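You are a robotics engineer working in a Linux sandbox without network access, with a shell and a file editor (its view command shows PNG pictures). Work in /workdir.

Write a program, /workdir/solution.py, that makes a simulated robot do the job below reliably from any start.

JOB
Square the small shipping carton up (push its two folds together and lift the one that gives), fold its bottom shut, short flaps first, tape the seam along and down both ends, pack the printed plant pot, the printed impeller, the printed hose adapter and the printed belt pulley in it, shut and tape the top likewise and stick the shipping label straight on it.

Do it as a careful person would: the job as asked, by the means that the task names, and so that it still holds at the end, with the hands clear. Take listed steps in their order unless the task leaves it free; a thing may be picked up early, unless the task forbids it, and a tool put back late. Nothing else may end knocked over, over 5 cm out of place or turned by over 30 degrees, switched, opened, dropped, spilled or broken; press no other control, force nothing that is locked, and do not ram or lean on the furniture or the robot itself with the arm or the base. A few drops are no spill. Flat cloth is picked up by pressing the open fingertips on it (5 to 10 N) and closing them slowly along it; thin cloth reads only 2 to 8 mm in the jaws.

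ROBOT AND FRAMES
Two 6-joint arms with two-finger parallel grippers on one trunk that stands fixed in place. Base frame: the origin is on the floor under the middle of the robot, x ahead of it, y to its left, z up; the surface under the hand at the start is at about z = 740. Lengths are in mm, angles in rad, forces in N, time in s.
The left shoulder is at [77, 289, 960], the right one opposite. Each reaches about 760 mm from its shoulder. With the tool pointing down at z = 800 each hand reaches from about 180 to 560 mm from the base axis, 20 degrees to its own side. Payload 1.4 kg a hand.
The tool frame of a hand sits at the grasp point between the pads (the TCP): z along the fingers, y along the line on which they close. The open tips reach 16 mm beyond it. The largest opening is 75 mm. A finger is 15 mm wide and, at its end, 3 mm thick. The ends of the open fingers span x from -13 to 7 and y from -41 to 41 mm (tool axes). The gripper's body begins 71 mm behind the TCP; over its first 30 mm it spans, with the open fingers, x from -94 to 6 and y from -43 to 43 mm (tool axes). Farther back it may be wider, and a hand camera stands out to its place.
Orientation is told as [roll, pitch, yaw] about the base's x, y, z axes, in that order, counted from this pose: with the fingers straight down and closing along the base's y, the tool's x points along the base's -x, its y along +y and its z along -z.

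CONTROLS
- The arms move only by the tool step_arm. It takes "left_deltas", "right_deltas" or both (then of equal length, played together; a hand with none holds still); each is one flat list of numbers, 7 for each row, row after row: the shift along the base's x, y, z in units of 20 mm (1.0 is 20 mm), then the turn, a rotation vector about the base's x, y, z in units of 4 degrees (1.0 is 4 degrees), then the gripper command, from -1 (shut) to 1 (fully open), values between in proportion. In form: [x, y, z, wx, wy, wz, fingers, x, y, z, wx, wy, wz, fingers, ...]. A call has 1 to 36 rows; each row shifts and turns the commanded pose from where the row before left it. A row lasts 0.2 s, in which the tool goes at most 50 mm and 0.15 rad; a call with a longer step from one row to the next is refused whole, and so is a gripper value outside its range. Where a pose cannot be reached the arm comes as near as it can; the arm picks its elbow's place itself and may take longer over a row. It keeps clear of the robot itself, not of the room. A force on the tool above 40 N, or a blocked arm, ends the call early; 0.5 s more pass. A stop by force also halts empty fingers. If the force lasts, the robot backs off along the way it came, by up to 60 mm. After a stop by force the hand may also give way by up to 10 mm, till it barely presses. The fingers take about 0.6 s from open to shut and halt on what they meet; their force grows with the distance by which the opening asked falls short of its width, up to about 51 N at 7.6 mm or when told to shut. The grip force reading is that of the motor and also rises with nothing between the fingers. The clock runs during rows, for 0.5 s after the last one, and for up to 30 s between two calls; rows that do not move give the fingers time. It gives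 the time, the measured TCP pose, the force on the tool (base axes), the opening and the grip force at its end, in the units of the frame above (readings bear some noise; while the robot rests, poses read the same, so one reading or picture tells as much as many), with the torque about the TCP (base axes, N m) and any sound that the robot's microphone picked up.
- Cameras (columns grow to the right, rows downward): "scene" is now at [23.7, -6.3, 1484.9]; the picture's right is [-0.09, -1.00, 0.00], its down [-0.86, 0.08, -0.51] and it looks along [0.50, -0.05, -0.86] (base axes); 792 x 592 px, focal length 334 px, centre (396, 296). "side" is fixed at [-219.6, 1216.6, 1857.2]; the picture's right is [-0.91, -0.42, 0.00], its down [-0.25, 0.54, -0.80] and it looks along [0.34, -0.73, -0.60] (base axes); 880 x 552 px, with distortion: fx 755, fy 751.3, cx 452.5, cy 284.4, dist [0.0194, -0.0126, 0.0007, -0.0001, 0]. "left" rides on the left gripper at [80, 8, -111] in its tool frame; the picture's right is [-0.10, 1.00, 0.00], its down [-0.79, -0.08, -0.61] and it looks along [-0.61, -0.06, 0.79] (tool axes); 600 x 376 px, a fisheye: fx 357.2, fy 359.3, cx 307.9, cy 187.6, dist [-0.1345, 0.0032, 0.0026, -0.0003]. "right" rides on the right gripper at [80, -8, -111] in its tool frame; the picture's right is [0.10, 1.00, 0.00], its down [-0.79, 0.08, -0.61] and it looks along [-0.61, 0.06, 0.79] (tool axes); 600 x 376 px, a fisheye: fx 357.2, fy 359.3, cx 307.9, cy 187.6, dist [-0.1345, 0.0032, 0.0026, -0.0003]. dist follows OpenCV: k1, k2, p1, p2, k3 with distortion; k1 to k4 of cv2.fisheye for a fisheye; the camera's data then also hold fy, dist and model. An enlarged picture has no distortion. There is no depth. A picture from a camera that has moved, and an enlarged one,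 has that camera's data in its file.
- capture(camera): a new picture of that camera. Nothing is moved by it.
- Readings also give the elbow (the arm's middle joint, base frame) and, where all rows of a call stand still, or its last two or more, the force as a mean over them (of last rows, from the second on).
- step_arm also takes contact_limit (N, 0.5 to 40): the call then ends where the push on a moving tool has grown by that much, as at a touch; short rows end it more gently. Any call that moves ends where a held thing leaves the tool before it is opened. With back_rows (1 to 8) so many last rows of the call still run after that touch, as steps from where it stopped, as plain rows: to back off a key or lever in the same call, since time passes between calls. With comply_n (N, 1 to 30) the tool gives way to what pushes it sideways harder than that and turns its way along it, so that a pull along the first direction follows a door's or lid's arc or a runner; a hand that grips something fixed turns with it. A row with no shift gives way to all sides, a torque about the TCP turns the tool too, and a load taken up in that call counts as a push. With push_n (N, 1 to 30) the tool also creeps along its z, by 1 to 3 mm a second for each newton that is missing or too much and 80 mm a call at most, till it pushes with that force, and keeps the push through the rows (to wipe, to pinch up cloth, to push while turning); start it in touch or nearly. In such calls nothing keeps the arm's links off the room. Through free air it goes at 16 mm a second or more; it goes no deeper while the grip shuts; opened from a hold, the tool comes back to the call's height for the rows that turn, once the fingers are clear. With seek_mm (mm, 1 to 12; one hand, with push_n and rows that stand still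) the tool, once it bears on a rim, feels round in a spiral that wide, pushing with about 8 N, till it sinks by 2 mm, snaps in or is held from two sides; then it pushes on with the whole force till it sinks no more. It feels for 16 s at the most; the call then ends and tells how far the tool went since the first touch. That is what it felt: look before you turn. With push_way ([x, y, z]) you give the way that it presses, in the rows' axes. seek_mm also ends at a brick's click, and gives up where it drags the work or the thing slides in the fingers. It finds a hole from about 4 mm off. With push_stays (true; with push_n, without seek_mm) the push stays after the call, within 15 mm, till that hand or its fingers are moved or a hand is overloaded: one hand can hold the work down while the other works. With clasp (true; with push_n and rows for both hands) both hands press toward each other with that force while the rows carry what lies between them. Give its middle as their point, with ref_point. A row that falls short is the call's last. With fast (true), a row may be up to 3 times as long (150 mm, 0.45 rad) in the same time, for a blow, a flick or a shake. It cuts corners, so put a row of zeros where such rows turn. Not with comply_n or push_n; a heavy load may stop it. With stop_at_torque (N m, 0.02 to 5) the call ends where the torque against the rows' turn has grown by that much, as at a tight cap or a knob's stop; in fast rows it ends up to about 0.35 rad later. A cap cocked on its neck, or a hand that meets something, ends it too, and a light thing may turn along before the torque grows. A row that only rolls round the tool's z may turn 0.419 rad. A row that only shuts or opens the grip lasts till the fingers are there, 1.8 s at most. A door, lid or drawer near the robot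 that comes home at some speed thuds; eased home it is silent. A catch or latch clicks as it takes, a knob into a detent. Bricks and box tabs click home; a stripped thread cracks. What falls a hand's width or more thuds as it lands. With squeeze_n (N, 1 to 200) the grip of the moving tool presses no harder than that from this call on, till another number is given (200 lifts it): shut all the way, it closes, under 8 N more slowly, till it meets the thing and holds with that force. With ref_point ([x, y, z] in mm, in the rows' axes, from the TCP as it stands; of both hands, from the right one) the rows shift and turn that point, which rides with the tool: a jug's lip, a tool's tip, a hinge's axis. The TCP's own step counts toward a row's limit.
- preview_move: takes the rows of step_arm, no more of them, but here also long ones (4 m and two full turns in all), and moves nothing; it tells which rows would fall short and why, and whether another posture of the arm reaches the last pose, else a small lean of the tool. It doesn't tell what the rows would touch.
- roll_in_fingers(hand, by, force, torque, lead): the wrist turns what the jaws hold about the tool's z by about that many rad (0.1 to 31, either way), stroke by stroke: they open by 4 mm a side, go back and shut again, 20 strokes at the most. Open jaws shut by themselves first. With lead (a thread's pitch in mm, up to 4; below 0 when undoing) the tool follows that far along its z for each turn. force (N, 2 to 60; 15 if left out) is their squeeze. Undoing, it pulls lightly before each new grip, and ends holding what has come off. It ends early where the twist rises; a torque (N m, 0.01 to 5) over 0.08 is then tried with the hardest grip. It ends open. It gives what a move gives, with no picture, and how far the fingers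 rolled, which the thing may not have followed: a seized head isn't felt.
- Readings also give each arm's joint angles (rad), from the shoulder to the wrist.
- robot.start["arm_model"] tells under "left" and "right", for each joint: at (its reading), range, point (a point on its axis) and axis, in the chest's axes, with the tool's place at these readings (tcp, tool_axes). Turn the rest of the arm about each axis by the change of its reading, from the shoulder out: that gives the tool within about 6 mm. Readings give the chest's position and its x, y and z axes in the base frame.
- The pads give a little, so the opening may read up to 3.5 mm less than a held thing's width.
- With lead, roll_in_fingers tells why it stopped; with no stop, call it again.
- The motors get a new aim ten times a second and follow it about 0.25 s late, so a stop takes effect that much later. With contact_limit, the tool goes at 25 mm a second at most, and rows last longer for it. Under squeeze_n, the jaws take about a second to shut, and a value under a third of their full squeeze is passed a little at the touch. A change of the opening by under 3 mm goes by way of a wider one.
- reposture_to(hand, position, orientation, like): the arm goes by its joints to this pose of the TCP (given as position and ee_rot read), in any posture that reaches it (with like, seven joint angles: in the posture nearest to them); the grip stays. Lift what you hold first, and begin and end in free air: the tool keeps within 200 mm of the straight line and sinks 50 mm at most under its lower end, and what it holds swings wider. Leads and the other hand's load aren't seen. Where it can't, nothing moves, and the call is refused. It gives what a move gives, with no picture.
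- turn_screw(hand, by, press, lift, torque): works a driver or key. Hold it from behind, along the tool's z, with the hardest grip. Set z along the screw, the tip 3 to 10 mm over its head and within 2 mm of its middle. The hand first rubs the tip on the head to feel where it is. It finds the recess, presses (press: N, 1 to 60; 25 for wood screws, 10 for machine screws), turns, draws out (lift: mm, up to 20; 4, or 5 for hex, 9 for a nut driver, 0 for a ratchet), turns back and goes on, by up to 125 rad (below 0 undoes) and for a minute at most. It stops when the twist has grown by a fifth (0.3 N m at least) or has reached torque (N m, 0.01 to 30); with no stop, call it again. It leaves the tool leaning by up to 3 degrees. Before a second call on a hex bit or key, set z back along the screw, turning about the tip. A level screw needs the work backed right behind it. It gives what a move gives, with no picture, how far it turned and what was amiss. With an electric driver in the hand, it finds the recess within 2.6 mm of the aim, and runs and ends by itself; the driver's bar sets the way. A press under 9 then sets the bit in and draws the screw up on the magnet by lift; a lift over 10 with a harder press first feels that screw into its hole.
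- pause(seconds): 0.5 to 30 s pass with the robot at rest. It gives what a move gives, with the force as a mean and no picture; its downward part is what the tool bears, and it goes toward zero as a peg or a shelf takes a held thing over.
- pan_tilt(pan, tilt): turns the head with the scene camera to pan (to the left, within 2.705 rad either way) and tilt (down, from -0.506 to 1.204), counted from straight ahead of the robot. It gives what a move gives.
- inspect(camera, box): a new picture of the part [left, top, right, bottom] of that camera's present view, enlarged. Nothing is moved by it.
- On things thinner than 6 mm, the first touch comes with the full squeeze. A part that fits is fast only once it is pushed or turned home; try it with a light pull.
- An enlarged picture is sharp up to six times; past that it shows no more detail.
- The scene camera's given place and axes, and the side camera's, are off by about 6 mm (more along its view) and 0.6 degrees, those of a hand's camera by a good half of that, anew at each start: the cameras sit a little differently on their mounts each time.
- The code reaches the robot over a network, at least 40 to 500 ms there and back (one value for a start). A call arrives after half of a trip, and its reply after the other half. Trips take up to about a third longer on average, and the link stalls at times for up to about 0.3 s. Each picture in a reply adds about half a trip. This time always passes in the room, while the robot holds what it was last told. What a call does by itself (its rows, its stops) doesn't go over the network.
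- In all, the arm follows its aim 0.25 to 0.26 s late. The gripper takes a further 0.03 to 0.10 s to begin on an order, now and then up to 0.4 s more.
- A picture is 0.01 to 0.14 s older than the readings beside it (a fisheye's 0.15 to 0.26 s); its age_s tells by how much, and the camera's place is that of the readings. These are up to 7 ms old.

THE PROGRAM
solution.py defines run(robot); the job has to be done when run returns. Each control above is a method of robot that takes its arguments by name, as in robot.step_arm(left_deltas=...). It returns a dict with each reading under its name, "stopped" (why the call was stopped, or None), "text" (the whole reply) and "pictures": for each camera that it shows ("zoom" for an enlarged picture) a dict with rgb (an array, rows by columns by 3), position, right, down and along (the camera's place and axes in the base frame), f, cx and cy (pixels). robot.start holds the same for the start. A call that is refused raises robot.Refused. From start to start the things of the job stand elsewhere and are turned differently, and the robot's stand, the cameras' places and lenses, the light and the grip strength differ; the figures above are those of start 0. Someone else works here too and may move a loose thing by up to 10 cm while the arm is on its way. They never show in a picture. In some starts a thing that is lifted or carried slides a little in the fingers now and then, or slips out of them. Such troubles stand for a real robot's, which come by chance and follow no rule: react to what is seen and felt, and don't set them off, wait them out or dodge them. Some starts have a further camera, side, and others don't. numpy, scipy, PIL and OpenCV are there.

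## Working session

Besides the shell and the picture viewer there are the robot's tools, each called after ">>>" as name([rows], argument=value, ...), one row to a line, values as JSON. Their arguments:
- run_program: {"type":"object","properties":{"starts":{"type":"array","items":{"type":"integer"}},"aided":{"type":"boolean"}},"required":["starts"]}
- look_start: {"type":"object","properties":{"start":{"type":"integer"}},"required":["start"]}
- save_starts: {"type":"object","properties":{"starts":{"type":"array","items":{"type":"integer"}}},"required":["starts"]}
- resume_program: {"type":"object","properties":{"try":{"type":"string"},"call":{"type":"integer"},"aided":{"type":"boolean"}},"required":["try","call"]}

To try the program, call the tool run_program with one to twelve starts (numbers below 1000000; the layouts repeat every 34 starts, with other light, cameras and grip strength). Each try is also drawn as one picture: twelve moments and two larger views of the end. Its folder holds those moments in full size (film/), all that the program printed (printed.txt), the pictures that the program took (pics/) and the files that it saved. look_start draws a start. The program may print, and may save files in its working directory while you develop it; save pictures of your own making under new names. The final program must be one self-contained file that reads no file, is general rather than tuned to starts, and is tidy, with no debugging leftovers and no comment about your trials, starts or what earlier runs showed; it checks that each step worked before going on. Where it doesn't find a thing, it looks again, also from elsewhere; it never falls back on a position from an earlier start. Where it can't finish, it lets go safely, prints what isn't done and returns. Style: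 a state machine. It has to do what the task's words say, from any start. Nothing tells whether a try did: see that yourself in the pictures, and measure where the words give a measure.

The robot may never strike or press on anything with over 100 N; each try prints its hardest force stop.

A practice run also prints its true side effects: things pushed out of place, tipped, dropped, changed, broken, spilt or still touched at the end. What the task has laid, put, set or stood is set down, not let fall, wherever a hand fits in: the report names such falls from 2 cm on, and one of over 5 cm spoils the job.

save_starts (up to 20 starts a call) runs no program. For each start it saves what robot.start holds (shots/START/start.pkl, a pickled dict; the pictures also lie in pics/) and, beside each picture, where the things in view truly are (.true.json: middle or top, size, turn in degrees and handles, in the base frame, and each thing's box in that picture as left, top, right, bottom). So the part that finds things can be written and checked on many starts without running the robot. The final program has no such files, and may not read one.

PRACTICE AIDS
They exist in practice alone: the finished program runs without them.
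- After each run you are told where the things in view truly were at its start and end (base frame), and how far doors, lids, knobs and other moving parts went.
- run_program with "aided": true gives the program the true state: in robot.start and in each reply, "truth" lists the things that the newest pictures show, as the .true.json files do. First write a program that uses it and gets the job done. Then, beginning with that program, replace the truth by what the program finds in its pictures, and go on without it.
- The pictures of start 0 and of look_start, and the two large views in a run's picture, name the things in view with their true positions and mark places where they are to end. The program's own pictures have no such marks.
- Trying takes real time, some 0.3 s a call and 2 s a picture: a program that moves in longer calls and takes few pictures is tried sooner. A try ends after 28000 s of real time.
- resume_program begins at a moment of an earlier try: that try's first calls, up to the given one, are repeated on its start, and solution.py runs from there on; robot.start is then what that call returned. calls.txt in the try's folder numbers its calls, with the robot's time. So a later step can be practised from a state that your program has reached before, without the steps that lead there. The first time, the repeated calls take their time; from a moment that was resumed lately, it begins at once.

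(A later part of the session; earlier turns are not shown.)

```bash
cd /workdir && wc -l src/*.py && grep -n "without_gun\|find_gun\|def look_for_gun\|def search\|def hide\|def without" src/*.py
```

```text
   156 src/00_geometry.py
   139 src/10_things.py
   404 src/20_vision.py
   337 src/30_arms.py
   208 src/40_poses.py
   266 src/50_plan.py
   957 src/60_job.py
  2467 total
src/20_vision.py:70:    def hide(self, bodies):
src/20_vision.py:73:    def hide_spheres(self, spheres, grown=10):
src/20_vision.py:183:def find_gun(view, bench):
src/60_job.py:148:    def search(self, what, finder):
src/60_job.py:161:    def look_for_gun(self):
src/60_job.py:162:        rough = self.search("tape gun", lambda view: find_gun(view, self.scene.bench))
src/60_job.py:163:        self.scene.gun = find_gun(self.eyes.close_up(rough.at(0, 0, 30), 260), self.scene.bench) or rough
src/60_job.py:165:    def without_gun(self, view):
src/60_job.py:172:            return find_part(self.without_gun(view), part, self.scene.bench)
src/60_job.py:186:        return self.without_gun(view)
```

```bash
cd /workdir && cat src/60_job.py | sed -n 1,330p
```

```text
# ---------------------------------------------------------------- the job

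STEPS = ("square the carton up", "fold its bottom shut", "tape its bottom", "pack the parts", "fold its top shut", "tape its top",
         "put the tape gun back", "stick the label on")
MOST_VISITS = {"make_room": MOST_MOVES + 1, "align": 10, "stand_up": 10, "turn_over": 10, "pack": 14, "recover": 16}          # 5 for any other state

CLASP = 5.5                             # the force with which the hands hold the carton between them
LEAST_LABEL = .05                       # fingers that read wider than this hold something


def together(aims_of, values):
    """Lists of aims for both hands, one for each value."""
    return {hand: [aims_of(hand, value) for value in values] for hand in HANDS}


class Job:
    """The state machine. A state does one step and returns the name of the next one."""

    def __init__(self, robot):
        self.arms = Arms(robot)
        self.eyes = Eyes(robot, self.arms)
        self.scene = Scene()
        self.plan = self.gun_home = None
        self.state = self.retry = "survey"
        self.visits = Counter()
        self.undone = list(STEPS)
        self.top = UPSIDE_DOWN          # the height of the face that is being shut
        self.short = dict.fromkeys(HANDS, 0)            # about how far its short flaps are folded in
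        self.hold = None                # how the left hand holds the long flaps down
        self.grip = None                # how the right hand holds the gun
        self.carried = None             # the part that a hand holds, with the move that would put it back
        self.skew = None                # how the left hand holds the label
        self.fallen_in = None           # a part that left the hand over the carton
        self.packed = []

    def run(self):
        while self.state != "done":
            self.step()
        print("Not done: " + "; ".join(self.undone) if self.undone else "The job is done.")

    def step(self):
        """Runs one state. After trouble the job recovers and goes on at self.retry, by default that same state."""
        state = self.state
        self.visits[state, self.top] += 1
        if self.visits[state, self.top] > MOST_VISITS.get(state, 5):
            state = "give_up"
        if state != "recover":
            self.retry = state
        try:
            self.state = getattr(self, state)()
        except Trouble as trouble:
            print(f"{state}: {trouble}")
            self.state = "recover"

    def finished(self, step):
        self.undone = [other for other in self.undone if other != step]

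    # ------------------------------------------------------------ when something goes wrong

    def recover(self):
        self.let_go()
        for part in PARTS if self.plan else ():
            if part not in self.scene.parts and part not in self.packed:
                self.look_for_lost(part)
        return self.retry

    def give_up(self):
        """Leaves the hands free and the gun where it was found."""
        self.hold = None
        for tidy_up in (self.let_go, self.return_label, self.let_go) + (self.return_gun, self.let_go) * 2 * bool(self.gun_home):
            with suppress(Trouble):
                tidy_up()
        return "done"

    def return_label(self):
        if self.skew is not None:
            over = label_aim(Spot(*self.scene.feeder.at(20)[:2], self.scene.feeder.yaw), LABEL_HEIGHT + 20, self.skew, 35)
            self.travel(left=over.shifted(70 * Z))
            self.arms.move(8, left=over)
            self.skew = self.arms.burden["left"] = None

    def let_go(self):
        """Draws the hands back, puts down what they still hold and brings them to rest."""
        arms = self.arms
        arms.pause(1.5)
        if self.grip and arms.width("right") < 10:
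            self.grip = arms.burden["right"] = None
        if self.carried and arms.width(self.carried.hand) < 10:
            self.fallen_in = self.carried.part if self.over_carton(arms.pose(self.carried.hand).tip, 10) else None
            arms.burden[self.carried.hand] = self.carried = None
        if self.skew is not None and arms.width("left") < LEAST_LABEL:
            self.skew = arms.burden["left"] = None
        hands = ("right",) if self.hold else HANDS
        if self.hold:
            arms.move(8, left=self.hold)
        for hand in hands:
            with suppress(Trouble):
                self.draw_back(hand)
        for hand in sorted(hands, key=lambda hand: bool(arms.burden[hand])):
            with suppress(Trouble):
                self.rest(hand)
            arms.resync(hand)
        if self.grip:
            self.lay_gun(self.plan.parking)
        if self.carried:
            self.stand_part(self.carried.spot)
        self.rest(*hands)

    def draw_back(self, hand):
        """Frees the fingers of a sheet that they pinch, or lifts the hand off the work and out of the carton."""
        arms, here = self.arms, self.arms.pose(hand)
        if norm(here.position - rest_aim(hand).position) < 40:
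            return
        if not arms.burden[hand] and arms.opening[hand] == SHUT and LEAST_LABEL < arms.width(hand) < 6:
            arms.move(8, **{hand: here})
            arms.fingers(hand, 22)
            arms.move(15, **{hand: here.back(70)})
        else:
            rim = TABLE + self.scene.carton_size[1][2] if self.over_carton(here.tip, -5) else TABLE
            arms.move(12, **{hand: [here.back(10), here.back(10).shifted(max(45, rim + 35 - here.tip[2]) * Z)]})

    def look_for_lost(self, part):
        """A part that has left the hand is on the table, or in the carton if it was over that."""
        try:
            self.look_for_part(part)
        except Trouble:
            if part != self.fallen_in:
                raise
        if self.retry == "pack" and (part not in self.scene.parts or self.over_carton(self.scene.parts[part].origin, 20)):
            self.scene.parts.pop(part, None)
            self.packed.append(part)

    def over_carton(self, point, margin):
        carton = self.scene.carton
        return carton is not None and (np.abs((point - carton.origin) @ carton.axes)[:2] < vec(END, FLANK) + margin).all()

    # ------------------------------------------------------------ moving and looking

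    def travel(self, without=None, speed=36, **goals):
        if clearance(Sweep(goals.items()).spheres, self.scene.fixed_boxes()) < -6:
            raise Trouble("something stands where the hand is to go")
        table = [table_box(self.scene.bench)] if self.scene.bench else []
        self.arms.travel(self.scene.boxes(without) + table, speed, **goals)

    def rest(self, *hands):
        self.travel(**{hand: rest_aim(hand) for hand in hands})

    def search(self, what, finder):
        """Looks for a thing from straight ahead, then with the head turned, then from the resting hands."""
        found = finder(self.eyes.overview())
        for pan in () if found else (-.45, .45, 0):
            view = self.eyes.view(self.eyes.picture(pan, 1.05))
            found = found or finder(view)
        for hand in HANDS:
            if not found and not self.arms.burden[hand] and self.arms.pose(hand).position[2] > 1150:
                found = finder(self.eyes.from_hand(hand))
        if not found:
            raise Trouble(f"the {what} was not found")
        return found

    def look_for_gun(self):
        rough = self.search("tape gun", lambda view: find_gun(view, self.scene.bench))
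        self.scene.gun = find_gun(self.eyes.close_up(rough.at(0, 0, 30), 260), self.scene.bench) or rough

    def without_gun(self, view):
        """Strikes the gun out of a view, since it has the colours of the carton and of a part."""
        view.hide([box.corners() for box in gun_boxes(self.scene.gun)] if self.scene.gun else [])
        return view

    def look_for_part(self, part, view=None):
        def finder(view):
            return find_part(self.without_gun(view), part, self.scene.bench)

        self.scene.parts[part] = view and finder(view) or self.search(part.name, finder)

    def look_for_label(self):
        bench = self.scene.bench
        label = find_label(self.eyes.close_up(bench.at(270, 150, 60), 330), bench) or self.search("label", lambda view: find_label(view, bench))
        self.scene.feeder = Spot(*label.at(-LABEL_AHEAD)[:2], label.yaw)
        return label

    def carton_view(self, height=80):
        """A close-up of the carton, with other things of its colours struck out."""
        view = self.eyes.close_up(self.scene.carton.at(0, 0, height), 320)
        view.hide(board_pictures(self.scene.board, 16) if self.scene.board else [])
        return self.without_gun(view)

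    def look_at_carton(self, shape, *extra, least=.75):
        """Updates the carton's spot and gives the shape's extra values."""
        view = self.carton_view()
        spot, values, quality = fit_carton(view, self.scene.carton, shape, extra)
        if quality < .88 or spot.off(self.scene.carton)[0] > 20:
            spot, values, quality = max((spot, values, quality), fit_carton(view, self.scene.carton, shape, extra, 100), key=lambda fit: fit[2])
        if quality < least:
            raise Trouble("the carton does not look as it should")
        self.scene.carton = spot
        return values

    # ------------------------------------------------------------ getting ready

    def survey(self):
        scene = self.scene
        self.travel(**{hand: rest_aim(hand).opened(SHUT) for hand in HANDS})
        view = self.eyes.calibrate()
        scene.bench = find_bench(view) or self.search("table", find_bench)
        scene.carton = find_flat(view, scene.bench) or self.search("carton", lambda other: find_flat(other, scene.bench))
        self.look_for_gun()
        self.look_for_label()
        for part in PARTS:
            self.look_for_part(part, view)
        view.hide([scene.carton.put(corners(FLAT_LOW, FLAT_HIGH))])
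        scene.board = find_board(view, scene.bench)
        self.plan = best_plan(scene)
        return "make_room"

    def make_room(self):
        """Sets aside the parts that stand where the work is to be done, one at a time."""
        move = self.visits["make_room", self.top] <= MOST_MOVES and self.plan.next_move()
        if move:
            self.set_aside(move)
            return "make_room"
        return "align" if self.plan.gun_stays else "fetch_gun"

    def set_aside(self, move):
        self.pick(move.hand, move.part, move.tilt)
        self.stand_part(move.spot)
        self.rest(move.hand)

    def stand_part(self, spot):
        """Stands the part that is carried on the table."""
        hand, part, _, tilt = self.carried
        way, _, _ = best_grasp(hand, part, spot, (tilt,), self.scene.boxes())
        self.travel(**{hand: part_aim(part, spot, way, tilt, 60)})
        self.set_down(hand, part_aim(part, spot, way, tilt, 10))
        self.scene.parts[part] = spot
        self.arms.move(**{hand: part_aim(part, spot, way, tilt, 75)})

    def reach_round(self, hand, aim_of, spot, refine, thing):
        """Brings the open fingers round a thing, by the hand's camera and by the feel of the table.

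        aim_of(spot) is the grip on it. Gives that grip as it turned out, or None where the thing is not at the spot.
        """
        arms = self.arms
        self.travel(**{hand: aim_of(spot).shifted(66 * Z)})
        seen = refine(self.eyes.from_hand(hand), spot, None)
        if seen and 15 < seen.off(spot)[0] < 45:
            spot = seen
            self.travel(thing, **{hand: aim_of(spot).shifted(66 * Z)})
            seen = refine(self.eyes.from_hand(hand), spot, None)
        if not seen or seen.off(spot)[0] > 15:
            return None
        spot = Spot(*(spot.origin + .6 * (seen.origin - spot.origin - arms.beyond(hand, arms.aim[hand])))[:2], spot.yaw)
        height = 14
        for _ in range(2):              # a touch well above the table may be a finger that has landed on the thing
            grip = aim_of(spot)
            low = grip.shifted((TABLE + height + 12 - grip.tip[2]) * Z)
            arms.move(12, **{hand: [low.shifted(22 * Z), low]})
            height += 12 - arms.touch(height + 40, **{hand: (low, -Z)})[hand] - 7 * abs(grip.axes[2, 0])
            arms.move(**{hand: grip.shifted((height + 5) * Z)})
            spot = seen = refine(self.eyes.from_hand(hand), seen, height)
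            if not seen or norm(aim_of(seen).tip - grip.tip) > 25:
                arms.move(15, **{hand: low.shifted(50 * Z)})
                return None
            if height < 10:
                break
        grip = aim_of(seen).shifted((height + 3) * Z)
        arms.move(8, **{hand: grip})
        arms.settle(hand)
        return grip

    def pick(self, hand, part, tilt):
        """Picks a part up. Where room is tight, the fingers open only a little wider than it."""
        arms, scene, spot = self.arms, self.scene, self.scene.parts[part]
        way, _, cost = best_grasp(hand, part, spot, (tilt,), scene.boxes(part))
        opening = WIDE if cost < 250 else 2 * part_size(part)[0] + 11
        try:
            grip = self.reach_round(hand, lambda at: part_aim(part, at, way, tilt, 0, opening), spot,
                                    lambda view, at, height: refine_part(view, part, at, height), part)
        finally:
            del scene.parts[part]
        if not grip:
            raise Trouble(f"the {part.name} was not under the hand")
        self.carried, arms.burden[hand] = Move(hand, part, spot, tilt), part_burden(part, tilt)
        arms.fingers(hand, SHUT, 22)
        arms.move(15, **{hand: grip.shifted(70 * Z).opened(SHUT)})
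        self.check_carried()

    def check_carried(self):
        if self.arms.width(self.carried.hand) < 10:
            raise Trouble(f"the {self.carried.part.name} is not in the hand")

    def set_down(self, hand, aim):
        """Lowers a part from just above till it stands, and lets go."""
        arms = self.arms
        arms.move(12, **{hand: aim.shifted(8 * Z)})
        depth = arms.touch(**{hand: (aim, -Z)})[hand]
        arms.move(**{hand: aim.shifted((1 - depth) * Z)})
        self.check_carried()
        self.carried = arms.burden[hand] = None
        arms.fingers(hand, min(WIDE, arms.width(hand) + 12))

    def fetch_gun(self):
        """Lays the gun down near by, turned so that it can be taken up the way in which it works."""
        self.look_for_gun()
        self.carry_gun(self.plan.parking)
        return "crease_short_flaps" if self.plan.gun_stays else "align"

    def carry_gun(self, spot):
        self.take_gun(best_gun_grip([self.scene.gun, spot], self.scene.boxes("gun")))
        self.lay_gun(spot)
        self.rest("right")

    def take_up_gun(self):
        """Takes the gun the way in which it works, after laying it afresh where it has strayed too far for that."""
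        self.look_for_gun()
        found, planned = (gun_sweep(spot, [REVERSED_GRIP]).cost(self.scene.boxes("gun")) for spot in (self.scene.gun, self.plan.parking))
        if found > planned + 600:
            self.carry_gun(self.plan.parking)
            self.look_for_gun()
        self.take_gun(REVERSED_GRIP)

    def take_gun(self, grip):
        arms, scene = self.arms, self.scene
        aim = self.reach_round("right", lambda spot: gun_grip_aim(spot, grip, 0, 60), scene.gun, refine_gun, "gun")
        if not aim:
            raise Trouble("the tape gun was not under the hand")
        if not 17 < arms.fingers("right", SHUT) < 27:
            arms.fingers("right", 60)
            raise Trouble("the tape gun was not gripped")
        self.gun_home = self.gun_home or scene.gun
```

```bash
cd /workdir && cat src/60_job.py | sed -n 330,960p | cut -c1-220 | head -c 29000
```

```text
        self.gun_home = self.gun_home or scene.gun
        self.grip, arms.burden["right"], scene.gun = grip, gun_burden(grip), None
        arms.move(10, right=aim.shifted(75 * Z).opened(SHUT))

    def lay_gun(self, spot):
        arms = self.arms
        self.travel(speed=26, right=gun_grip_aim(spot, self.grip, 70))
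        arms.move(12, right=gun_grip_aim(spot, self.grip, 15))
        arms.move(5, right=gun_grip_aim(spot, self.grip, 0))
        arms.burden["right"] = None
        arms.move(5, right=gun_grip_aim(spot, self.grip, -1))
        if arms.beyond("right", arms.aim["right"])[2] > 15:         # the gun has sagged in the fingers, and swings level in a light grip
            arms.fingers("right", SHUT, 10)
            arms.move(5, right=arms.aim["right"].pushing(-2 * Z))
            arms.move(5, right=arms.aim["right"].free())
        arms.fingers("right", 56)
        arms.move(18, right=gun_grip_aim(spot, self.grip, 80))
        self.grip, self.scene.gun = None, spot

    def look_for_flat(self):
        self.scene.carton = self.search("flat carton", lambda view: find_flat(view, self.scene.bench))
        self.scene.carton_size = (FLAT_LOW, FLAT_HIGH)
        return self.scene.carton

    def slide(self, goal, aim_of, height, shape):
        """Slides the carton over the table, under a fingertip of each hand."""
        arms, start = self.arms, self.scene.carton
        self.travel(**{hand: aim_of(hand, start, height + 35) for hand in HANDS})
        self.check_carton(shape)
        depths = arms.touch(**{hand: (aim_of(hand, start, height + 2), -Z) for hand in HANDS})

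        def dragging(hand, share):
            aim, ahead = (aim_of(hand, start.towards(goal, s), height + 2 - depths[hand]) for s in (share, share + .01))
            return aim.pushing(-5 * Z + (2.2 * unit(ahead.tip - aim.tip) if share else 0))

        arms.move(8, **together(dragging, np.linspace(0, 1, 2 + int(start.off(goal)[1] / 8))))
        self.scene.carton = goal
        arms.move(12, **together(lambda hand, lift: aim_of(hand, goal, height + lift), (4, 40)))
        self.rest(*HANDS)

    def align(self):
        """Slides the flat carton to where it can be squared."""
        flat, goal = self.look_for_flat(), self.plan.squaring
        distance, angle = flat.off(goal)
        if self.plan.squaring_cost(flat) < self.plan.squaring_cost(goal) + 100 * self.visits["align", self.top] or distance < 8 and angle < 3:
            return "square"
        self.slide(drag_route(flat, goal, self.plan.fixed)[0], drag_aim, 10, [corners(FLAT_LOW, FLAT_HIGH)])
        return "align"

    def check_carton(self, bodies):
        """Makes sure, with the hands already near, that the carton is still where it was seen."""
        view, carton = self.carton_view(40), self.scene.carton
        here, _, quality = fit_carton(view, carton, lambda: bodies)
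        if quality < .85:
            here = max((here, _, quality), fit_carton(view, carton, lambda: bodies, (), 100), key=lambda fit: fit[2])[0]
        distance, angle = here.off(carton)
        if distance > 16 or angle > 8:
            self.scene.carton = here
            raise Trouble("the carton has been moved")

    # ------------------------------------------------------------ squaring and turning the carton

    def pin(self, flat):
        """Wedges the left fingertips in between the near flaps, while the right ones keep the carton from sliding."""
        arms = self.arms
        depths = arms.touch(40, left=(pin_aim(flat, -108, 22), -Z), right=(hold_aim(flat, 30), -Z))
        upper, hold = 22 - depths["left"], hold_aim(flat, 30 - depths["right"]).pushing(-11 * Z)
        arms.move(10, right=hold)
        before = next((a for a in (-148, -143) if clearance(Sweep([("left", pin_aim(flat, a, upper + 10))]).spheres, TRUNK) > -3), -138)
        for below in (6, 8, 4.5, 9):
            arms.move(10, left=[pin_aim(flat, -112, upper + 14), pin_aim(flat, before, upper + 10), pin_aim(flat, before, upper - below + 1)])
            error = arms.beyond("left", pin_aim(flat, before, upper - below))[2]
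            for deep in (-117, -109, -101)[:1 + self.visits["square", self.top]]:
                arms.move(4, left=pin_aim(flat, deep, upper - below - .5 * error))
                across = (arms.pose("left").tip - flat.origin) @ flat.across
                if across < deep - 4:
                    break
            arms.move(4, left=pin_aim(flat, across, upper - 8).pushing(3 * flat.across - 10 * Z))
            if 6.5 < TABLE + upper - arms.pose("left").tip[2] < 13:
                return pin_aim(flat, across, upper - 8)
            arms.move(10, left=pin_aim(flat, before, upper + 10))
        raise Trouble("the fingertips did not get in between the flaps")

    def square(self):
        """Pins the lower wall by its flap, and feels for the fold that gives."""
        arms, flat, self.retry = self.arms, self.scene.carton, "align"
        self.travel(left=pin_aim(flat, -108, 45), right=hold_aim(flat, 45))
        self.check_carton([corners(FLAT_LOW, FLAT_HIGH)])
        pin = self.pin(flat).pushing(3 * flat.across - 15 * Z)
        arms.move(left=[pin] * 2, right=[hold_aim(flat, 45), fold_aim(flat, 0, 170, 40)])
        height = 9 - arms.touch(right=(fold_aim(flat, 0, 167, 6), -Z))["right"]
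        arms.move(8, right=fold_aim(flat, 0, 165, height))
        depth = arms.touch(right=(fold_aim(flat, 0, 156, height), flat.along))["right"]
        stages = [(angle, 152 - angle / 18) for angle in (0, 0, 5, 10, 20, 35, 50, 70, 90, 105, 120, 135, 137)]
        return self.raise_fold(pin, Spot(*flat.at(depth - 4)[:2], flat.yaw), height, stages, 8)

    def raise_fold(self, pin, flat, height, stages, seconds):
        """Pushes the end wall up, by (angle, radius), and holds it well past square, since it springs back."""
        arms, radius, self.retry = self.arms, stages[-1][1], "stand_up"

        def raising(hand, stage):
            angle = stage[0]
            way = np.interp(angle, (15, 50), (1, sin(angle))) * (flat.along - .38 * flat.across) + min(0, cos(angle)) * Z
            push = np.interp(angle, (10, 45, 120, 135), (7, 2.5, 2.5, 3.5)) * way
            return pin.pushing(-.8 * level(push)) if hand == "left" else fold_aim(flat, *stage, height).pushing(push)

        self.scene.carton_size = (vec(-END, -TUBE, 0), vec(END, TUBE, 2 * FLANK))
        arms.move(7, **together(raising, stages))
        arms.pause(seconds)
        arms.move(12, left=[pin] * 5, right=[fold_aim(flat, angle, radius + 5, height) for angle in (125, 110, 95, 80)] + [fold_aim(flat, 62, 177, height)])
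        arms.move(15, left=[pin.free().shifted(10 * Z), pin_aim(flat, -134, 48)], right=[fold_aim(flat, 55, 190)] * 2)
        self.rest(*HANDS)
        return "stand_up"

    def look_at_lying_carton(self):
        """Gives the angle at which its end walls stand."""
        view = self.carton_view()
        fits = [fit_carton(view, self.scene.carton, lambda angle: [lying_shape(angle)], [skew], 50) for skew in (10, 50, 90)]
        spot, (skew,), quality = max(fits, key=lambda fit: fit[2])
        if quality < .75:
            raise Trouble("the carton does not look as it should")
        self.scene.carton = spot
        return skew

    def square_again(self):
        """Pins the carton that stands open but leans, and pushes it past square once more."""
        arms, skew, self.retry = self.arms, self.look_at_lying_carton(), "stand_up"
        flat = self.scene.carton
        self.travel(left=pin_aim(flat, -130, 48), right=fold_aim(flat, skew - 20, 175))
        arms.move(12, left=pin_aim(flat, -112, 22), right=fold_aim(flat, skew - 15, 125))
        height = 8 - arms.touch(left=(pin_aim(flat, -112, 8), -Z))["left"]
        pin = pin_aim(flat, -112, height).pushing(3 * flat.across - 15 * Z)
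        return self.raise_fold(pin, flat, 3, [(angle, 125) for angle in (skew - 12, *steps(skew - 12, 138, 15))], min(10, 92 - skew))

    def clasp(self, quarter, share, shape, spots):
        """Presses both hands on the end walls, and gives the gap between where they bear and where the walls were seen."""
        arms, gap = self.arms, 0

        def beside(lift, *pressing):
            return {hand: clasp_aim(hand, spots[hand], quarter, share, lift - 20 * share, *pressing) for hand in HANDS}

        self.travel(**beside(25, 24))
        self.check_carton(shape)
        arms.move(15, **beside(0, 22))
        while gap > -25:
            arms.move(6, **beside(0, gap, CLASP))
            error = sum(arms.beyond(hand, arms.aim[hand]) @ spots[hand].along * SIDE[hand] for hand in HANDS) / 2
            gap += error
            if error > -3:
                return gap
        raise Trouble("the hands did not bear on the end walls")

    def carry_carton(self, quarter, shape, turned=0):
        """Takes the carton between both hands, swings its near side up unless it is turned already, and sets it down square on."""
        arms, goal = self.arms, self.plan.square_on
        if not turned:
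            self.visits[quarter] += 1
            quarter = quarter if self.visits[quarter] % 2 else hanging(quarter)
        starts = {hand: by_end_wall(hand, self.scene.carton) for hand in HANDS}
        gap = self.clasp(quarter, turned, shape, starts)

        def carrying(hand, stage):
            share, lift = stage
            return clasp_aim(hand, starts[hand].towards(goal, min(1, 1.6 * share)), quarter, max(turned, share), -20 if turned else lift, gap, CLASP)

        self.scene.carton_size = (vec(-END, -TUBE, 0), vec(END, TUBE, 2 * TUBE))
        arms.move(9, 4, **together(carrying, [(0, 0), (0, 26)] + [(share, 32) for share in steps(0, 1, .17)]))
        arms.move(5, **together(carrying, [(1, -5)]))
        self.scene.carton = goal

    def unclasp(self):
        arms, along = self.arms, self.plan.square_on.along
        aims = {hand: aim.free().shifted(max(0, arms.beyond(hand, aim)[2] - 4) * Z) for hand, aim in arms.aim.items()}
        arms.move(10, **together(lambda hand, away: aims[hand].shifted(away * (SIDE[hand] * along + .9 * Z)), (0, 24)))
        self.rest(*HANDS)

    def look_at_tube(self):
        """Gives the angle between the walls of the carton that stands with both ends open."""
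        return self.look_at_carton(lambda angle: [tube_shape(angle)], 90)[0]

    def true_up(self):
        """Shifts the hands that clasp the standing carton against each other, till its corners are square."""
        for _ in range(3):
            error = 91 - self.look_at_tube()
            if abs(error) < 2.5:
                break
            self.arms.move(4, **{hand: self.arms.aim[hand].shifted(SIDE[hand] * END * sin(error) * self.plan.square_on.across) for hand in HANDS})

    def stand_up(self):
        """Stands the squared carton on one of its open ends."""
        self.scene.carton, posture = find_posture(self.carton_view(), self.scene.carton, 204, 204)
        if posture == "open":
            self.scene.carton_size = (vec(-END, -FLANK, 0), vec(END, FLANK, 2 * TUBE))
            skew = self.look_at_tube()
            if abs(skew - 90) < 7:
                self.finished("square the carton up")
                return "fetch_gun" if self.plan.gun_stays else "crease_short_flaps"
            self.carry_carton(STAND_UP, [tube_shape(skew)], 1)
        else:
            skew = self.look_at_lying_carton()
            if skew < 80:
                return "align" if skew < 15 else "square_again"
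            self.carry_carton(STAND_UP, [lying_shape(skew)])
        with suppress(Trouble):
            self.true_up()
        self.unclasp()
        return "stand_up"

    def open_shape(self, near, far):
        return standing_shape(self.top, (self.short["left"], self.short["right"], near, far))

    def look_at_open_carton(self):
        """Gives the angles of the standing carton's long flaps."""
        return self.look_at_carton(self.open_shape, 0, 0)

    def face_open_carton(self, part=None):
        """As look_at_open_carton, but brings the carton back first if it has strayed from its station, or out of a part's reach."""
        long = self.look_at_open_carton()
        start, goal = self.scene.carton, self.plan.square_on
        distance, angle = start.off(goal)
        if distance < 42 and angle < 14 and (not part or distance < 12 or Sweep(packing_poses(start, part)).reach > 6):
            return long
        if self.top == UPRIGHT:
            self.spread(True)
        else:
            self.carry_carton(STAND_UP, self.open_shape(*long), 1)
            self.unclasp()
        return self.look_at_open_carton()

    # ------------------------------------------------------------ shutting a face

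    def crease_short_flaps(self):
        """Folds the short flaps half way, one at a time, while the other hand keeps the light carton from sliding."""
        arms, top = self.arms, self.top
        first = 0 if top == UPSIDE_DOWN else -15
        shape = self.open_shape(*self.face_open_carton())
        carton = self.scene.carton
        self.travel(**{hand: short_flap_aim(hand, carton, top, first, 35) for hand in HANDS})
        self.check_carton(shape)
        for hand, other in OTHER.items():
            arms.move(15, **{other: [brace_aim(other, carton, top, 22), brace_aim(other, carton, top)],
                             hand: [short_flap_aim(hand, carton, top, first, gap) for gap in (30, 15)]})
            for angles in (range(first, 46, 15), (60, 75, 90, 105)):
                arms.move(10, **{hand: [short_flap_aim(hand, carton, top, angle, 0, 1.5 + angle / 66) for angle in angles]})
                if norm(arms.beyond(hand, arms.aim[hand])) > 25:
                    self.retry = "spread_long_flaps" if top == UPRIGHT else self.retry
                    raise Trouble("a short flap did not give")
            self.short[hand] = max(self.short[hand], 45)
            arms.move(15, **{other: [brace_aim(other, carton, top, 22)] * 3,
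                             hand: [short_flap_aim(hand, carton, top, *stage) for stage in ((70,), (35, 12), (0, 35))]})
        return "fold_short_flaps"

    def fold_short_flaps(self):
        """Folds both short flaps in, well past level, since they spring back."""
        arms, carton, top, last, self.retry = self.arms, self.scene.carton, self.top, 165, "crease_short_flaps"
        arms.move(15, **together(lambda hand, angle: short_flap_aim(hand, carton, top, angle, 20), (0, 25)))
        arms.move(10, **together(lambda hand, angle: short_flap_aim(hand, carton, top, angle, 0, angle / 41), range(45, last + 1, 15)))
        self.short = dict.fromkeys(HANDS, 90)
        lacking = max(norm(arms.beyond(hand, arms.aim[hand])) for hand in HANDS)
        if lacking > (22 if top == UPSIDE_DOWN else 44):
            raise Trouble("the short flaps did not go down")
        arms.pause(8 if top == UPSIDE_DOWN else 15 if lacking < 24 else 30)         # a flap that a part holds up needs longer
        arms.move(15, **together(lambda hand, angle: short_flap_aim(hand, carton, top, angle), range(last - 15, 59, -15)))
        arms.move(**{hand: short_flap_aim(hand, carton, top, 45, 50) for hand in HANDS})
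        self.rest(*HANDS)
        return "fold_long_flaps"

    def draw_carton(self, start, goal, far):
        """Draws the open carton over the table by its far flap, which the left hand pinches."""
        self.arms.move(10, 3, left=[pinch_aim(start.towards(goal, share), self.top, far, 4, -1) for share in np.linspace(0, 1, 6)]
                       + [pinch_aim(goal, self.top, far)])
        self.scene.carton = goal

    def fold_long_flaps(self):
        """Draws the carton round by its far flap, folds both long flaps and leaves the left hand holding them down."""
        arms, top, goal = self.arms, self.top, self.plan.taping
        near, far = self.look_at_open_carton()
        start = self.scene.carton
        start = start.turned(max(0, SQUARE_ON + 2 - start.yaw), start.at(80, FLANK))
        self.travel(left=pinch_aim(start, top, far, opening=50).back(70))
        self.check_carton(self.open_shape(near, far))
        arms.move(15, left=pinch_aim(start, top, far))
        if not 1.2 < arms.fingers("left", SHUT) < 6:
            arms.fingers("left", 40)
            arms.move(15, left=arms.aim["left"].back(70))
            raise Trouble("the far flap was not gripped")
        self.draw_carton(start, goal, far)
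        self.look_at_open_carton()
        carton = self.scene.carton
        pinch = pinch_aim(goal, top, far)

        def folding(hand, angle):
            push = near_flap_aim(carton, top, angle, 0, np.interp(angle, (0, 20, 40, 80, 90), (1.5, 5.5, 6.5, 7, 10)))
            force, at = push.loads[0]
            return push if hand == "right" else pinch.pushing(-(force @ carton.across) * carton.across, at).pushing(-5 * Z, carton.at(30))

        self.travel(right=near_flap_aim(carton, top, 0, 40))
        self.fold_near_flap(folding, carton, far)
        most = next((angle for angle in (76, 70, 64) if Sweep([("left", pinch_aim(carton, top, angle))]).cost([]) < 150), 58)
        self.retry = "refold_long_flaps"
        arms.move(8, 4, left=[pinch_aim(carton, top, angle, 0, 5) for angle in steps(0, most, 13)])
        arms.pause(4)
        free = most - 31
        arms.move(8, 4, left=[pinch_aim(carton, top, most - 16, 0, 3), pinch_aim(carton, top, free)])
        arms.fingers("left", 22)
        arms.move(15, left=pinch_aim(carton, top, free).back(75))
        return self.hold_long_flaps(free - 8)

    def fold_near_flap(self, folding, carton, far):
        """Where a short flap that has risen again is in the near flap's way, the carton goes back to have that folded."""
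        arms = self.arms
        for angles in (range(0, 51, 10), range(60, 91, 10)):
            arms.move(8, 4, **together(folding, angles))
            if norm(arms.beyond("right", arms.aim["right"])) > 21:
                self.retry = "crease_short_flaps"
                arms.move(12, left=pinch_aim(carton, self.top, far), right=arms.pose("right").back(50))
                self.rest("right")
                self.draw_carton(carton, self.plan.square_on.turned(5, self.plan.square_on.origin), far)
                raise Trouble("the near flap did not go down")

    def hold_long_flaps(self, far):
        """Presses the far flap down from an angle; the left fingers then span the seam, and relieve the right hand."""
        arms, carton, top = self.arms, self.scene.carton, self.top
        self.scene.carton_size = (vec(-END, -FLANK, 0), vec(END, FLANK, top + 60))
        over = straddle_aim(carton, top, far, 8)
        self.travel(left=over.shifted(45 * Z))
        arms.move(12, left=over)
        arms.move(6, left=[straddle_aim(carton, top, angle, 0, np.interp(angle, (far, 90), (1, 7))) for angle in steps(far, 90, 9)])
        off = near_flap_aim(carton, top, 90)
        arms.move(8, left=straddle_aim(carton, top).pushing(-20 * Z), right=off.shifted(4 * Z))
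        if not -16 < arms.beyond("left", arms.aim["left"])[2] < 14:
            raise Trouble("the long flaps did not go down")
        arms.move(right=off.shifted(12 * Z).back(60))
        self.scene.carton_size, self.hold = (vec(-END, -FLANK, 0), vec(END, FLANK, top)), arms.aim["left"]
        self.rest("right")
        self.finished("fold its bottom shut" if top == UPSIDE_DOWN else "fold its top shut")
        return "tape"

    def refold_long_flaps(self):
        """Presses the long flaps down again after the hands have had to let go of them."""
        far, = self.look_at_carton(lambda angle: standing_shape(self.top, (90, 90, 70, angle)), 60)
        distance, angle = self.scene.carton.off(self.plan.taping)
        if far < 28 and angle < 25:
            return "fold_long_flaps"
        if angle > 10 or distance > 45:
            self.slide(self.plan.taping, slide_aim, self.top, standing_shape(self.top))
            return "refold_long_flaps"
        self.scene.carton_size = (vec(-END, -FLANK, 0), vec(END, FLANK, self.top + 60))
        self.travel(right=near_flap_aim(self.scene.carton, self.top, 20, 40))
        self.arms.move(8, 4, right=[near_flap_aim(self.scene.carton, self.top, angle, 0, angle / 18) for angle in range(20, 91, 10)])
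        return self.hold_long_flaps(min(far, 70) - 8)

    def look_at_shut_carton(self):
        self.look_at_carton(lambda: standing_shape(self.top))
        return self.scene.carton

    def tape(self):
        """Rolls the tape up the right end, along the seam and down the left end. If it snaps on the way, a second strip follows."""
        arms, top = self.arms, self.top
        carton = self.look_at_shut_carton()
        t, hold = carton.along, self.hold
        self.take_up_gun()
        grip, aside = self.grip, 0

        def roller(along, up, pitch, force=0 * Z):
            return roller_aim(carton, grip, along, top + up, pitch, force, aside)

        def roller_error():
            return arms.beyond("right", arms.aim["right"], arms.aim["right"].loads[0][1])

        def correct(shift):
            nonlocal grip
            grip = grip._replace(position=grip.position + shift @ arms.aim["right"].axes @ grip.axes.T)

        def sighted(along):
            return refine_grip(self.eyes.close_up(carton.at(along, 0, top + 60), 220), arms.pose("right"), grip)

        def press(stage, force, pull=0, slant=0, **left):
            """Rolls on to a stage, and takes the place where the roller bears as its true one, but for what the left hand yields."""
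            for _ in range(2):
                arms.move(6, 4, right=roller(*stage, force + pull), **left)
                error = (roller_error() - bool(left) * (arms.pose("left").tip - held)) @ unit(force)
                correct(error * (unit(force) + slant))
                if abs(error) < 6:
                    break
            if abs(error) > 14:
                raise Trouble("the roller did not bear on the carton")

        self.travel(speed=26, right=roller(-165, -8, -15))
        arms.pause(.5)
        grip, held = sighted(-175), arms.pose("left").tip
        sight = carton.at(-165, 0, top) - self.eyes.camera.position         # the roller's place along this line is left for the wall to tell
        arms.move(10, right=[roller(-160, -50, -15), roller(-140, -56, -15)])
        arms.sounds.clear()
        press((-125, -56, -15), 8.5 * t, slant=.5 * (sight / (sight @ t) - t), left=hold.pushing(-3.5 * t))
        press((-125, -21, -15), 8.5 * t, left=hold.pushing(-5 * t))
        arms.move(6, right=roller(-135, -21, -15), left=hold)
        arms.move(8, right=[roller(-135, 19, -15), roller(-109, 19, -15)])
        for _ in range(2):
            if roller_error() @ t < -9:         # the roller hangs low and has met the corner
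                correct(13 * Z)
                arms.move(6, right=roller(-109, 19, -15))
        for along in (-109, -41):
            press((along, 12, -15), -12 * Z)
        if not arms.heard("rip"):
            raise Trouble("no tape came off the roll")
        self.hold, self.retry = None, "refold_long_flaps"
        arms.move(10, left=[hold.free(), hold.free().shifted(68 * Z + 40 * t)])
        self.rest("left")
        carton = self.look_at_shut_carton()
        t, pitch = carton.along, 48 + top / 10
        for stages in ([(25, 12, 5)], [(60, 12, 28), (86, 12, 48)]):            # the roller trails and strays under its load
            for stage in stages:
                press(stage, -12 * Z)
            short = carton.at(105, 3) - roller_place(arms.pose("right"), sighted(stage[0] + 20))
            aside += np.clip(short @ carton.across, -14, 14)
        arms.move(6, right=roller(86 + np.clip(short @ t, 10, 40), 12, 48, -12 * Z))
        aside /= 2
        arms.move(8, right=[roller(105, 12, 48), roller(107, 28, 50), roller(138, 24, 55), roller(140, -10, pitch)])
        steadying = [steady_aim(carton, top + 3, skew) for skew in (53, 47, 41, 35, 29)]
        steady = next((aim for aim in steadying if arms.room_for("left", aim) > 15), steadying[-1])
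        self.travel(left=steady.shifted(9 * Z).back(30))
        steady = steady.shifted(-arms.touch(left=(steady, -Z))["left"] * Z).pushing(-15 * Z)
        arms.move(8, left=[steady.eased(.4), steady], right=[roller(129, -10, pitch, -2 * t), roller(125, -10, pitch, -3.5 * t)])
        for stage in ((125, -10, pitch), (125, -55, pitch - 5)):
            press(stage, -7.5 * t, -2 * Z)
        self.retry = "check_tape"
        arms.move(6, right=roller(141, -47, pitch - 5))
        arms.move(12, left=[steady.free(), steady.shifted(12 * Z).back(40)])
        self.rest("left")
        arms.move(10, right=[roller(150, -20, 50), roller(160, 60, 35)])
        self.lay_gun(self.plan.parking)
        self.rest("right")
        return "check_tape"

    def check_tape(self):
        self.retry = "refold_long_flaps"
        carton = self.look_at_shut_carton()
        view = self.carton_view()
        if taped_share(view, carton, (-102, self.top - 3), (102, self.top - 3)) < .93:
            raise Trouble("the tape does not cover the seam")
        if taped_share(view, carton, (END - 2, self.top - 14), (END - 2, self.top - 34)) < .7:
            raise Trouble("the tape does not go down the end")
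        self.finished("tape its bottom" if self.top == UPSIDE_DOWN else "tape its top")
        return "turn_over" if self.top == UPSIDE_DOWN else "return_gun"

    def turn_over(self):
        """Brings the carton round to where both hands can take it, and turns it by quarters till it is open at the top."""
        scene, goal = self.scene, self.plan.square_on
        scene.carton, name = find_posture(self.carton_view(), scene.carton, 168, 168)
        low, high, quarter = POSTURES[name]
        scene.carton_size, shape = (low, high), [corners(low, high)]
        self.look_at_carton(lambda: shape)
        if name == "open":
            self.top, self.short = UPRIGHT, dict.fromkeys(HANDS, 0)
            return "spread_long_flaps"
        if scene.carton.off(goal)[0] > 40 or scene.carton.off(goal)[1] > 12:
            self.slide(goal, slide_aim, high[2], shape)
        else:
            self.carry_carton(quarter, shape)
            self.unclasp()
        return "turn_over"

    # ------------------------------------------------------------ packing

    def spread(self, long):
        """Folds the long or the short top flaps outward, and draws the carton to its station by them."""
        arms, goal, most = self.arms, self.plan.square_on, 33 if long else 36
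        near, far = self.look_at_open_carton()
        carton = self.scene.carton

        def spreading(hand, stage):
            return spread_aim(hand, carton, long, *stage)

        def pressing(angle):
            return angle, 0, (1.5 if long else 1) * (.8 + angle / 12)

        self.travel(**{hand: spreading(hand, (0, 18, 0, 120)) for hand in HANDS})
        self.check_carton(self.open_shape(near, far))
        arms.move(12, **together(spreading, [(0, 18)]))
        arms.move(8, **together(spreading, [pressing(angle) for angle in (0, 12, 24, most)]))
        self.look_at_carton(lambda angle: self.open_shape(angle, angle) if long else standing_shape(UPRIGHT, (angle, angle, near, far)), -25)
        seen, start = self.scene.carton, carton
        carton = Spot(*(vec(start) + vec(goal) - vec(seen)))
        arms.move(6, 3, **together(lambda hand, share: spread_aim(hand, start.towards(carton, share), long, *pressing(most)), (.3, .6, 1)))
        self.scene.carton = goal
        arms.pause(2.5)
        arms.move(12, **together(spreading, [(20,), (5,), (0, 10, 0, 120)]))
        self.scene.carton_size = (vec(-END - 20, -FLANK - 12, 0), vec(END + 20, FLANK + 12, UPRIGHT + FLAP))
        self.rest(*HANDS)

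    def spread_long_flaps(self):
        """Long flaps that lean inward would catch the short ones."""
        self.spread(True)
        return "pack" if self.packed else "spread_short_flaps"

    def spread_short_flaps(self):
        """This lets the hands in."""
        self.spread(False)
        self.short = dict.fromkeys(HANDS, -SPREAD)
        return "pack"

    def pack(self):
        """Stands the next part on the carton's floor."""
        arms, part = self.arms, next((part for part in PARTS if part not in self.packed), None)
        if not part:
            self.finished("pack the parts")
            return "crease_short_flaps"
        hand, slot = part.hand, SLOTS[part]
        near, far = self.face_open_carton(part)
        carton = self.scene.carton
        move = best_grasp(hand, part, self.scene.parts[part], (slot.tilt,), self.scene.boxes(part))[2] > 500 and self.plan.better_spot(part)
        if move:
            self.set_aside(move)
        self.pick(hand, part, slot.tilt)
        middle = FLAP * (sin(near) - sin(far)) / 2
        way_in = [slot_aim(part, carton, slot.entry, middle, height) for height in (200, 120, 75)]
        self.travel(speed=28, **{hand: way_in[0]})
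        arms.settle(hand)
        self.check_carton(self.open_sh
```

```bash
cd /workdir && sed -n 60,100p src/20_vision.py && sed -n 165,215p src/20_vision.py
```

```text
        return mask

    def silhouette(self, bodies):
        """The mask of some convex bodies, each given by its points."""
        mask = np.zeros(self.size, np.uint8)
        for body in bodies:
            hull = cv2.convexHull(np.clip(self.pixels(body) * 16, -1e6, 1e6).astype(np.int32))
            cv2.fillConvexPoly(mask, hull, 1, cv2.LINE_8, 4)
        return mask

    def hide(self, bodies):
        self.seen[self.silhouette(bodies) > 0] = 0

    def hide_spheres(self, spheres, grown=10):
        depths = (spheres[:, :3] - self.position) @ self.axes[:, 2]
        for (u, v), depth, radius in zip(self.pixels(spheres[:, :3]), depths, spheres[:, 3]):
            if depth > 60 and abs(u) + abs(v) < 1e4:
                stretch = math.hypot(1, norm((vec(u, v) - self.centre) / self.focal))
                cv2.circle(self.seen, (int(u), int(v)), int((radius + grown) * stretch * self.focal[0] / depth), 0, -1)

    def evidence(self, mask, neutral=None):
        """+1 where the mask is set, -1 where it is not, and 0 where nothing can be told."""
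        votes = np.where(mask, 1, -1).astype(np.float32) * self.seen
        return votes if neutral is None else votes * (mask | ~neutral)

    def blobs(self, mask, z, least_area):
        """The middles of the mask's patches on a level, largest first."""
        _, _, stats, middles = cv2.connectedComponentsWithStats((mask & (self.seen > 0)).astype(np.uint8))
        found = []
        for area, middle in sorted(zip(stats[1:, 4], map(tuple, middles[1:])), reverse=True)[:30]:
            point = self.on_level(middle, z)
            if area * (norm(point - self.position) / self.focal[0]) ** 2 > least_area:
                found.append(point)
        return found


class Match:
    """Fits a model to a picture. The model gives, for its parameters, a list of convex bodies for each evidence."""

    def __init__(self, view, model, *evidences):
        self.view, self.model, self.evidences = view, model, evidences
    on_line = np.abs(columns * math.cos(angle) + rows * math.sin(angle) - offset) < 7
    dx, dy, x, y = cv2.fitLine(grid[rows[on_line], columns[on_line], :2].astype(np.float32), cv2.DIST_HUBER, 0, .01, .01)[:, 0]
    line = Spot(float(x), float(y), wrap(azimuth((dx, dy)), 180))
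    ahead = np.arange(-700., 0, 1)
    strip = line.put(np.stack(np.meshgrid(ahead, np.arange(-750., 0, 10), [0.]), -1)[:, :, 0])
    grey = np.nan_to_num(view.sample(view.colour("grey"), strip)) > .5
    grey &= strip[..., 0] > view.on_level(view.pixels(vec(PLATE_FRONT, 0, PLATE_TOP)), TABLE)[0]
    first = [ahead[row.argmax()] for row in cv2.erode(grey.astype(np.uint8), np.ones((1, 7), np.uint8)) if row.any()]
    if len(first) < 10:
        return None
    return Spot(*line.at(np.percentile(first, 30) - 6)[:2], line.yaw)


def work_top(bench, height=0):
    """The part of the table on which the job's things stand."""
    return bench.put(corners((3, -1010, 0), (620, 75, height)))


def find_gun(view, bench):
    inside = view.silhouette([work_top(bench)]) > 0
    roll = view.evidence(view.colour("orange", "red") & inside, view.colour("black"))
    handle, roller = view.evidence(view.colour("red") & inside), view.evidence(view.colour("black", "tan"))

    def model(v):
        return [[Spot(*v).put(body + GUN_HALF * Z)] for body in (GUN_ROLL, GUN_HANDLE, GUN_ROLLER)]

    match = Match(view, model, roll, handle, roller)
    for middle in view.blobs(view.colour("orange") & inside, TABLE + 35, 3000)[:3]:
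        guesses = [(*(middle + shift * X - rot(Z, yaw) @ vec(33, 11, 0))[:2], yaw) for yaw in range(-180, 180, 8) for shift in (0, 20)]
        values = match.best(guesses, (8, 8, 4))
        if match.quality(values) > .75:
            return Spot(*values)
    return None


def refine_gun(view, gun, height=None):
    """The gun's spot as a hand's camera sees it, on a table of that height, or None where it is not about there."""
    def model(v):
        return [[Spot(*v).put(body + (GUN_HALF + (height or 0)) * Z)] for body in (GUN_ROLL, GUN_HANDLE)]

    hand = view.colour("black", "slate")
    match = Match(view, model, view.evidence(view.colour("card"), hand | view.colour("red")), view.evidence(view.colour("red"), hand))
    values = match.best([(gun.x + x, gun.y + y, gun.yaw) for x in (-12, 0, 12) for y in (-12, 0, 12)], (6, 6, 3))
    return Spot(*values) if match.quality(values) > .6 else None


def roller_place(tool, grip):
    return tool.position + tool.axes @ grip.axes.T @ (ROLLER - grip.position)


def refine_grip(view, tool, grip):
```

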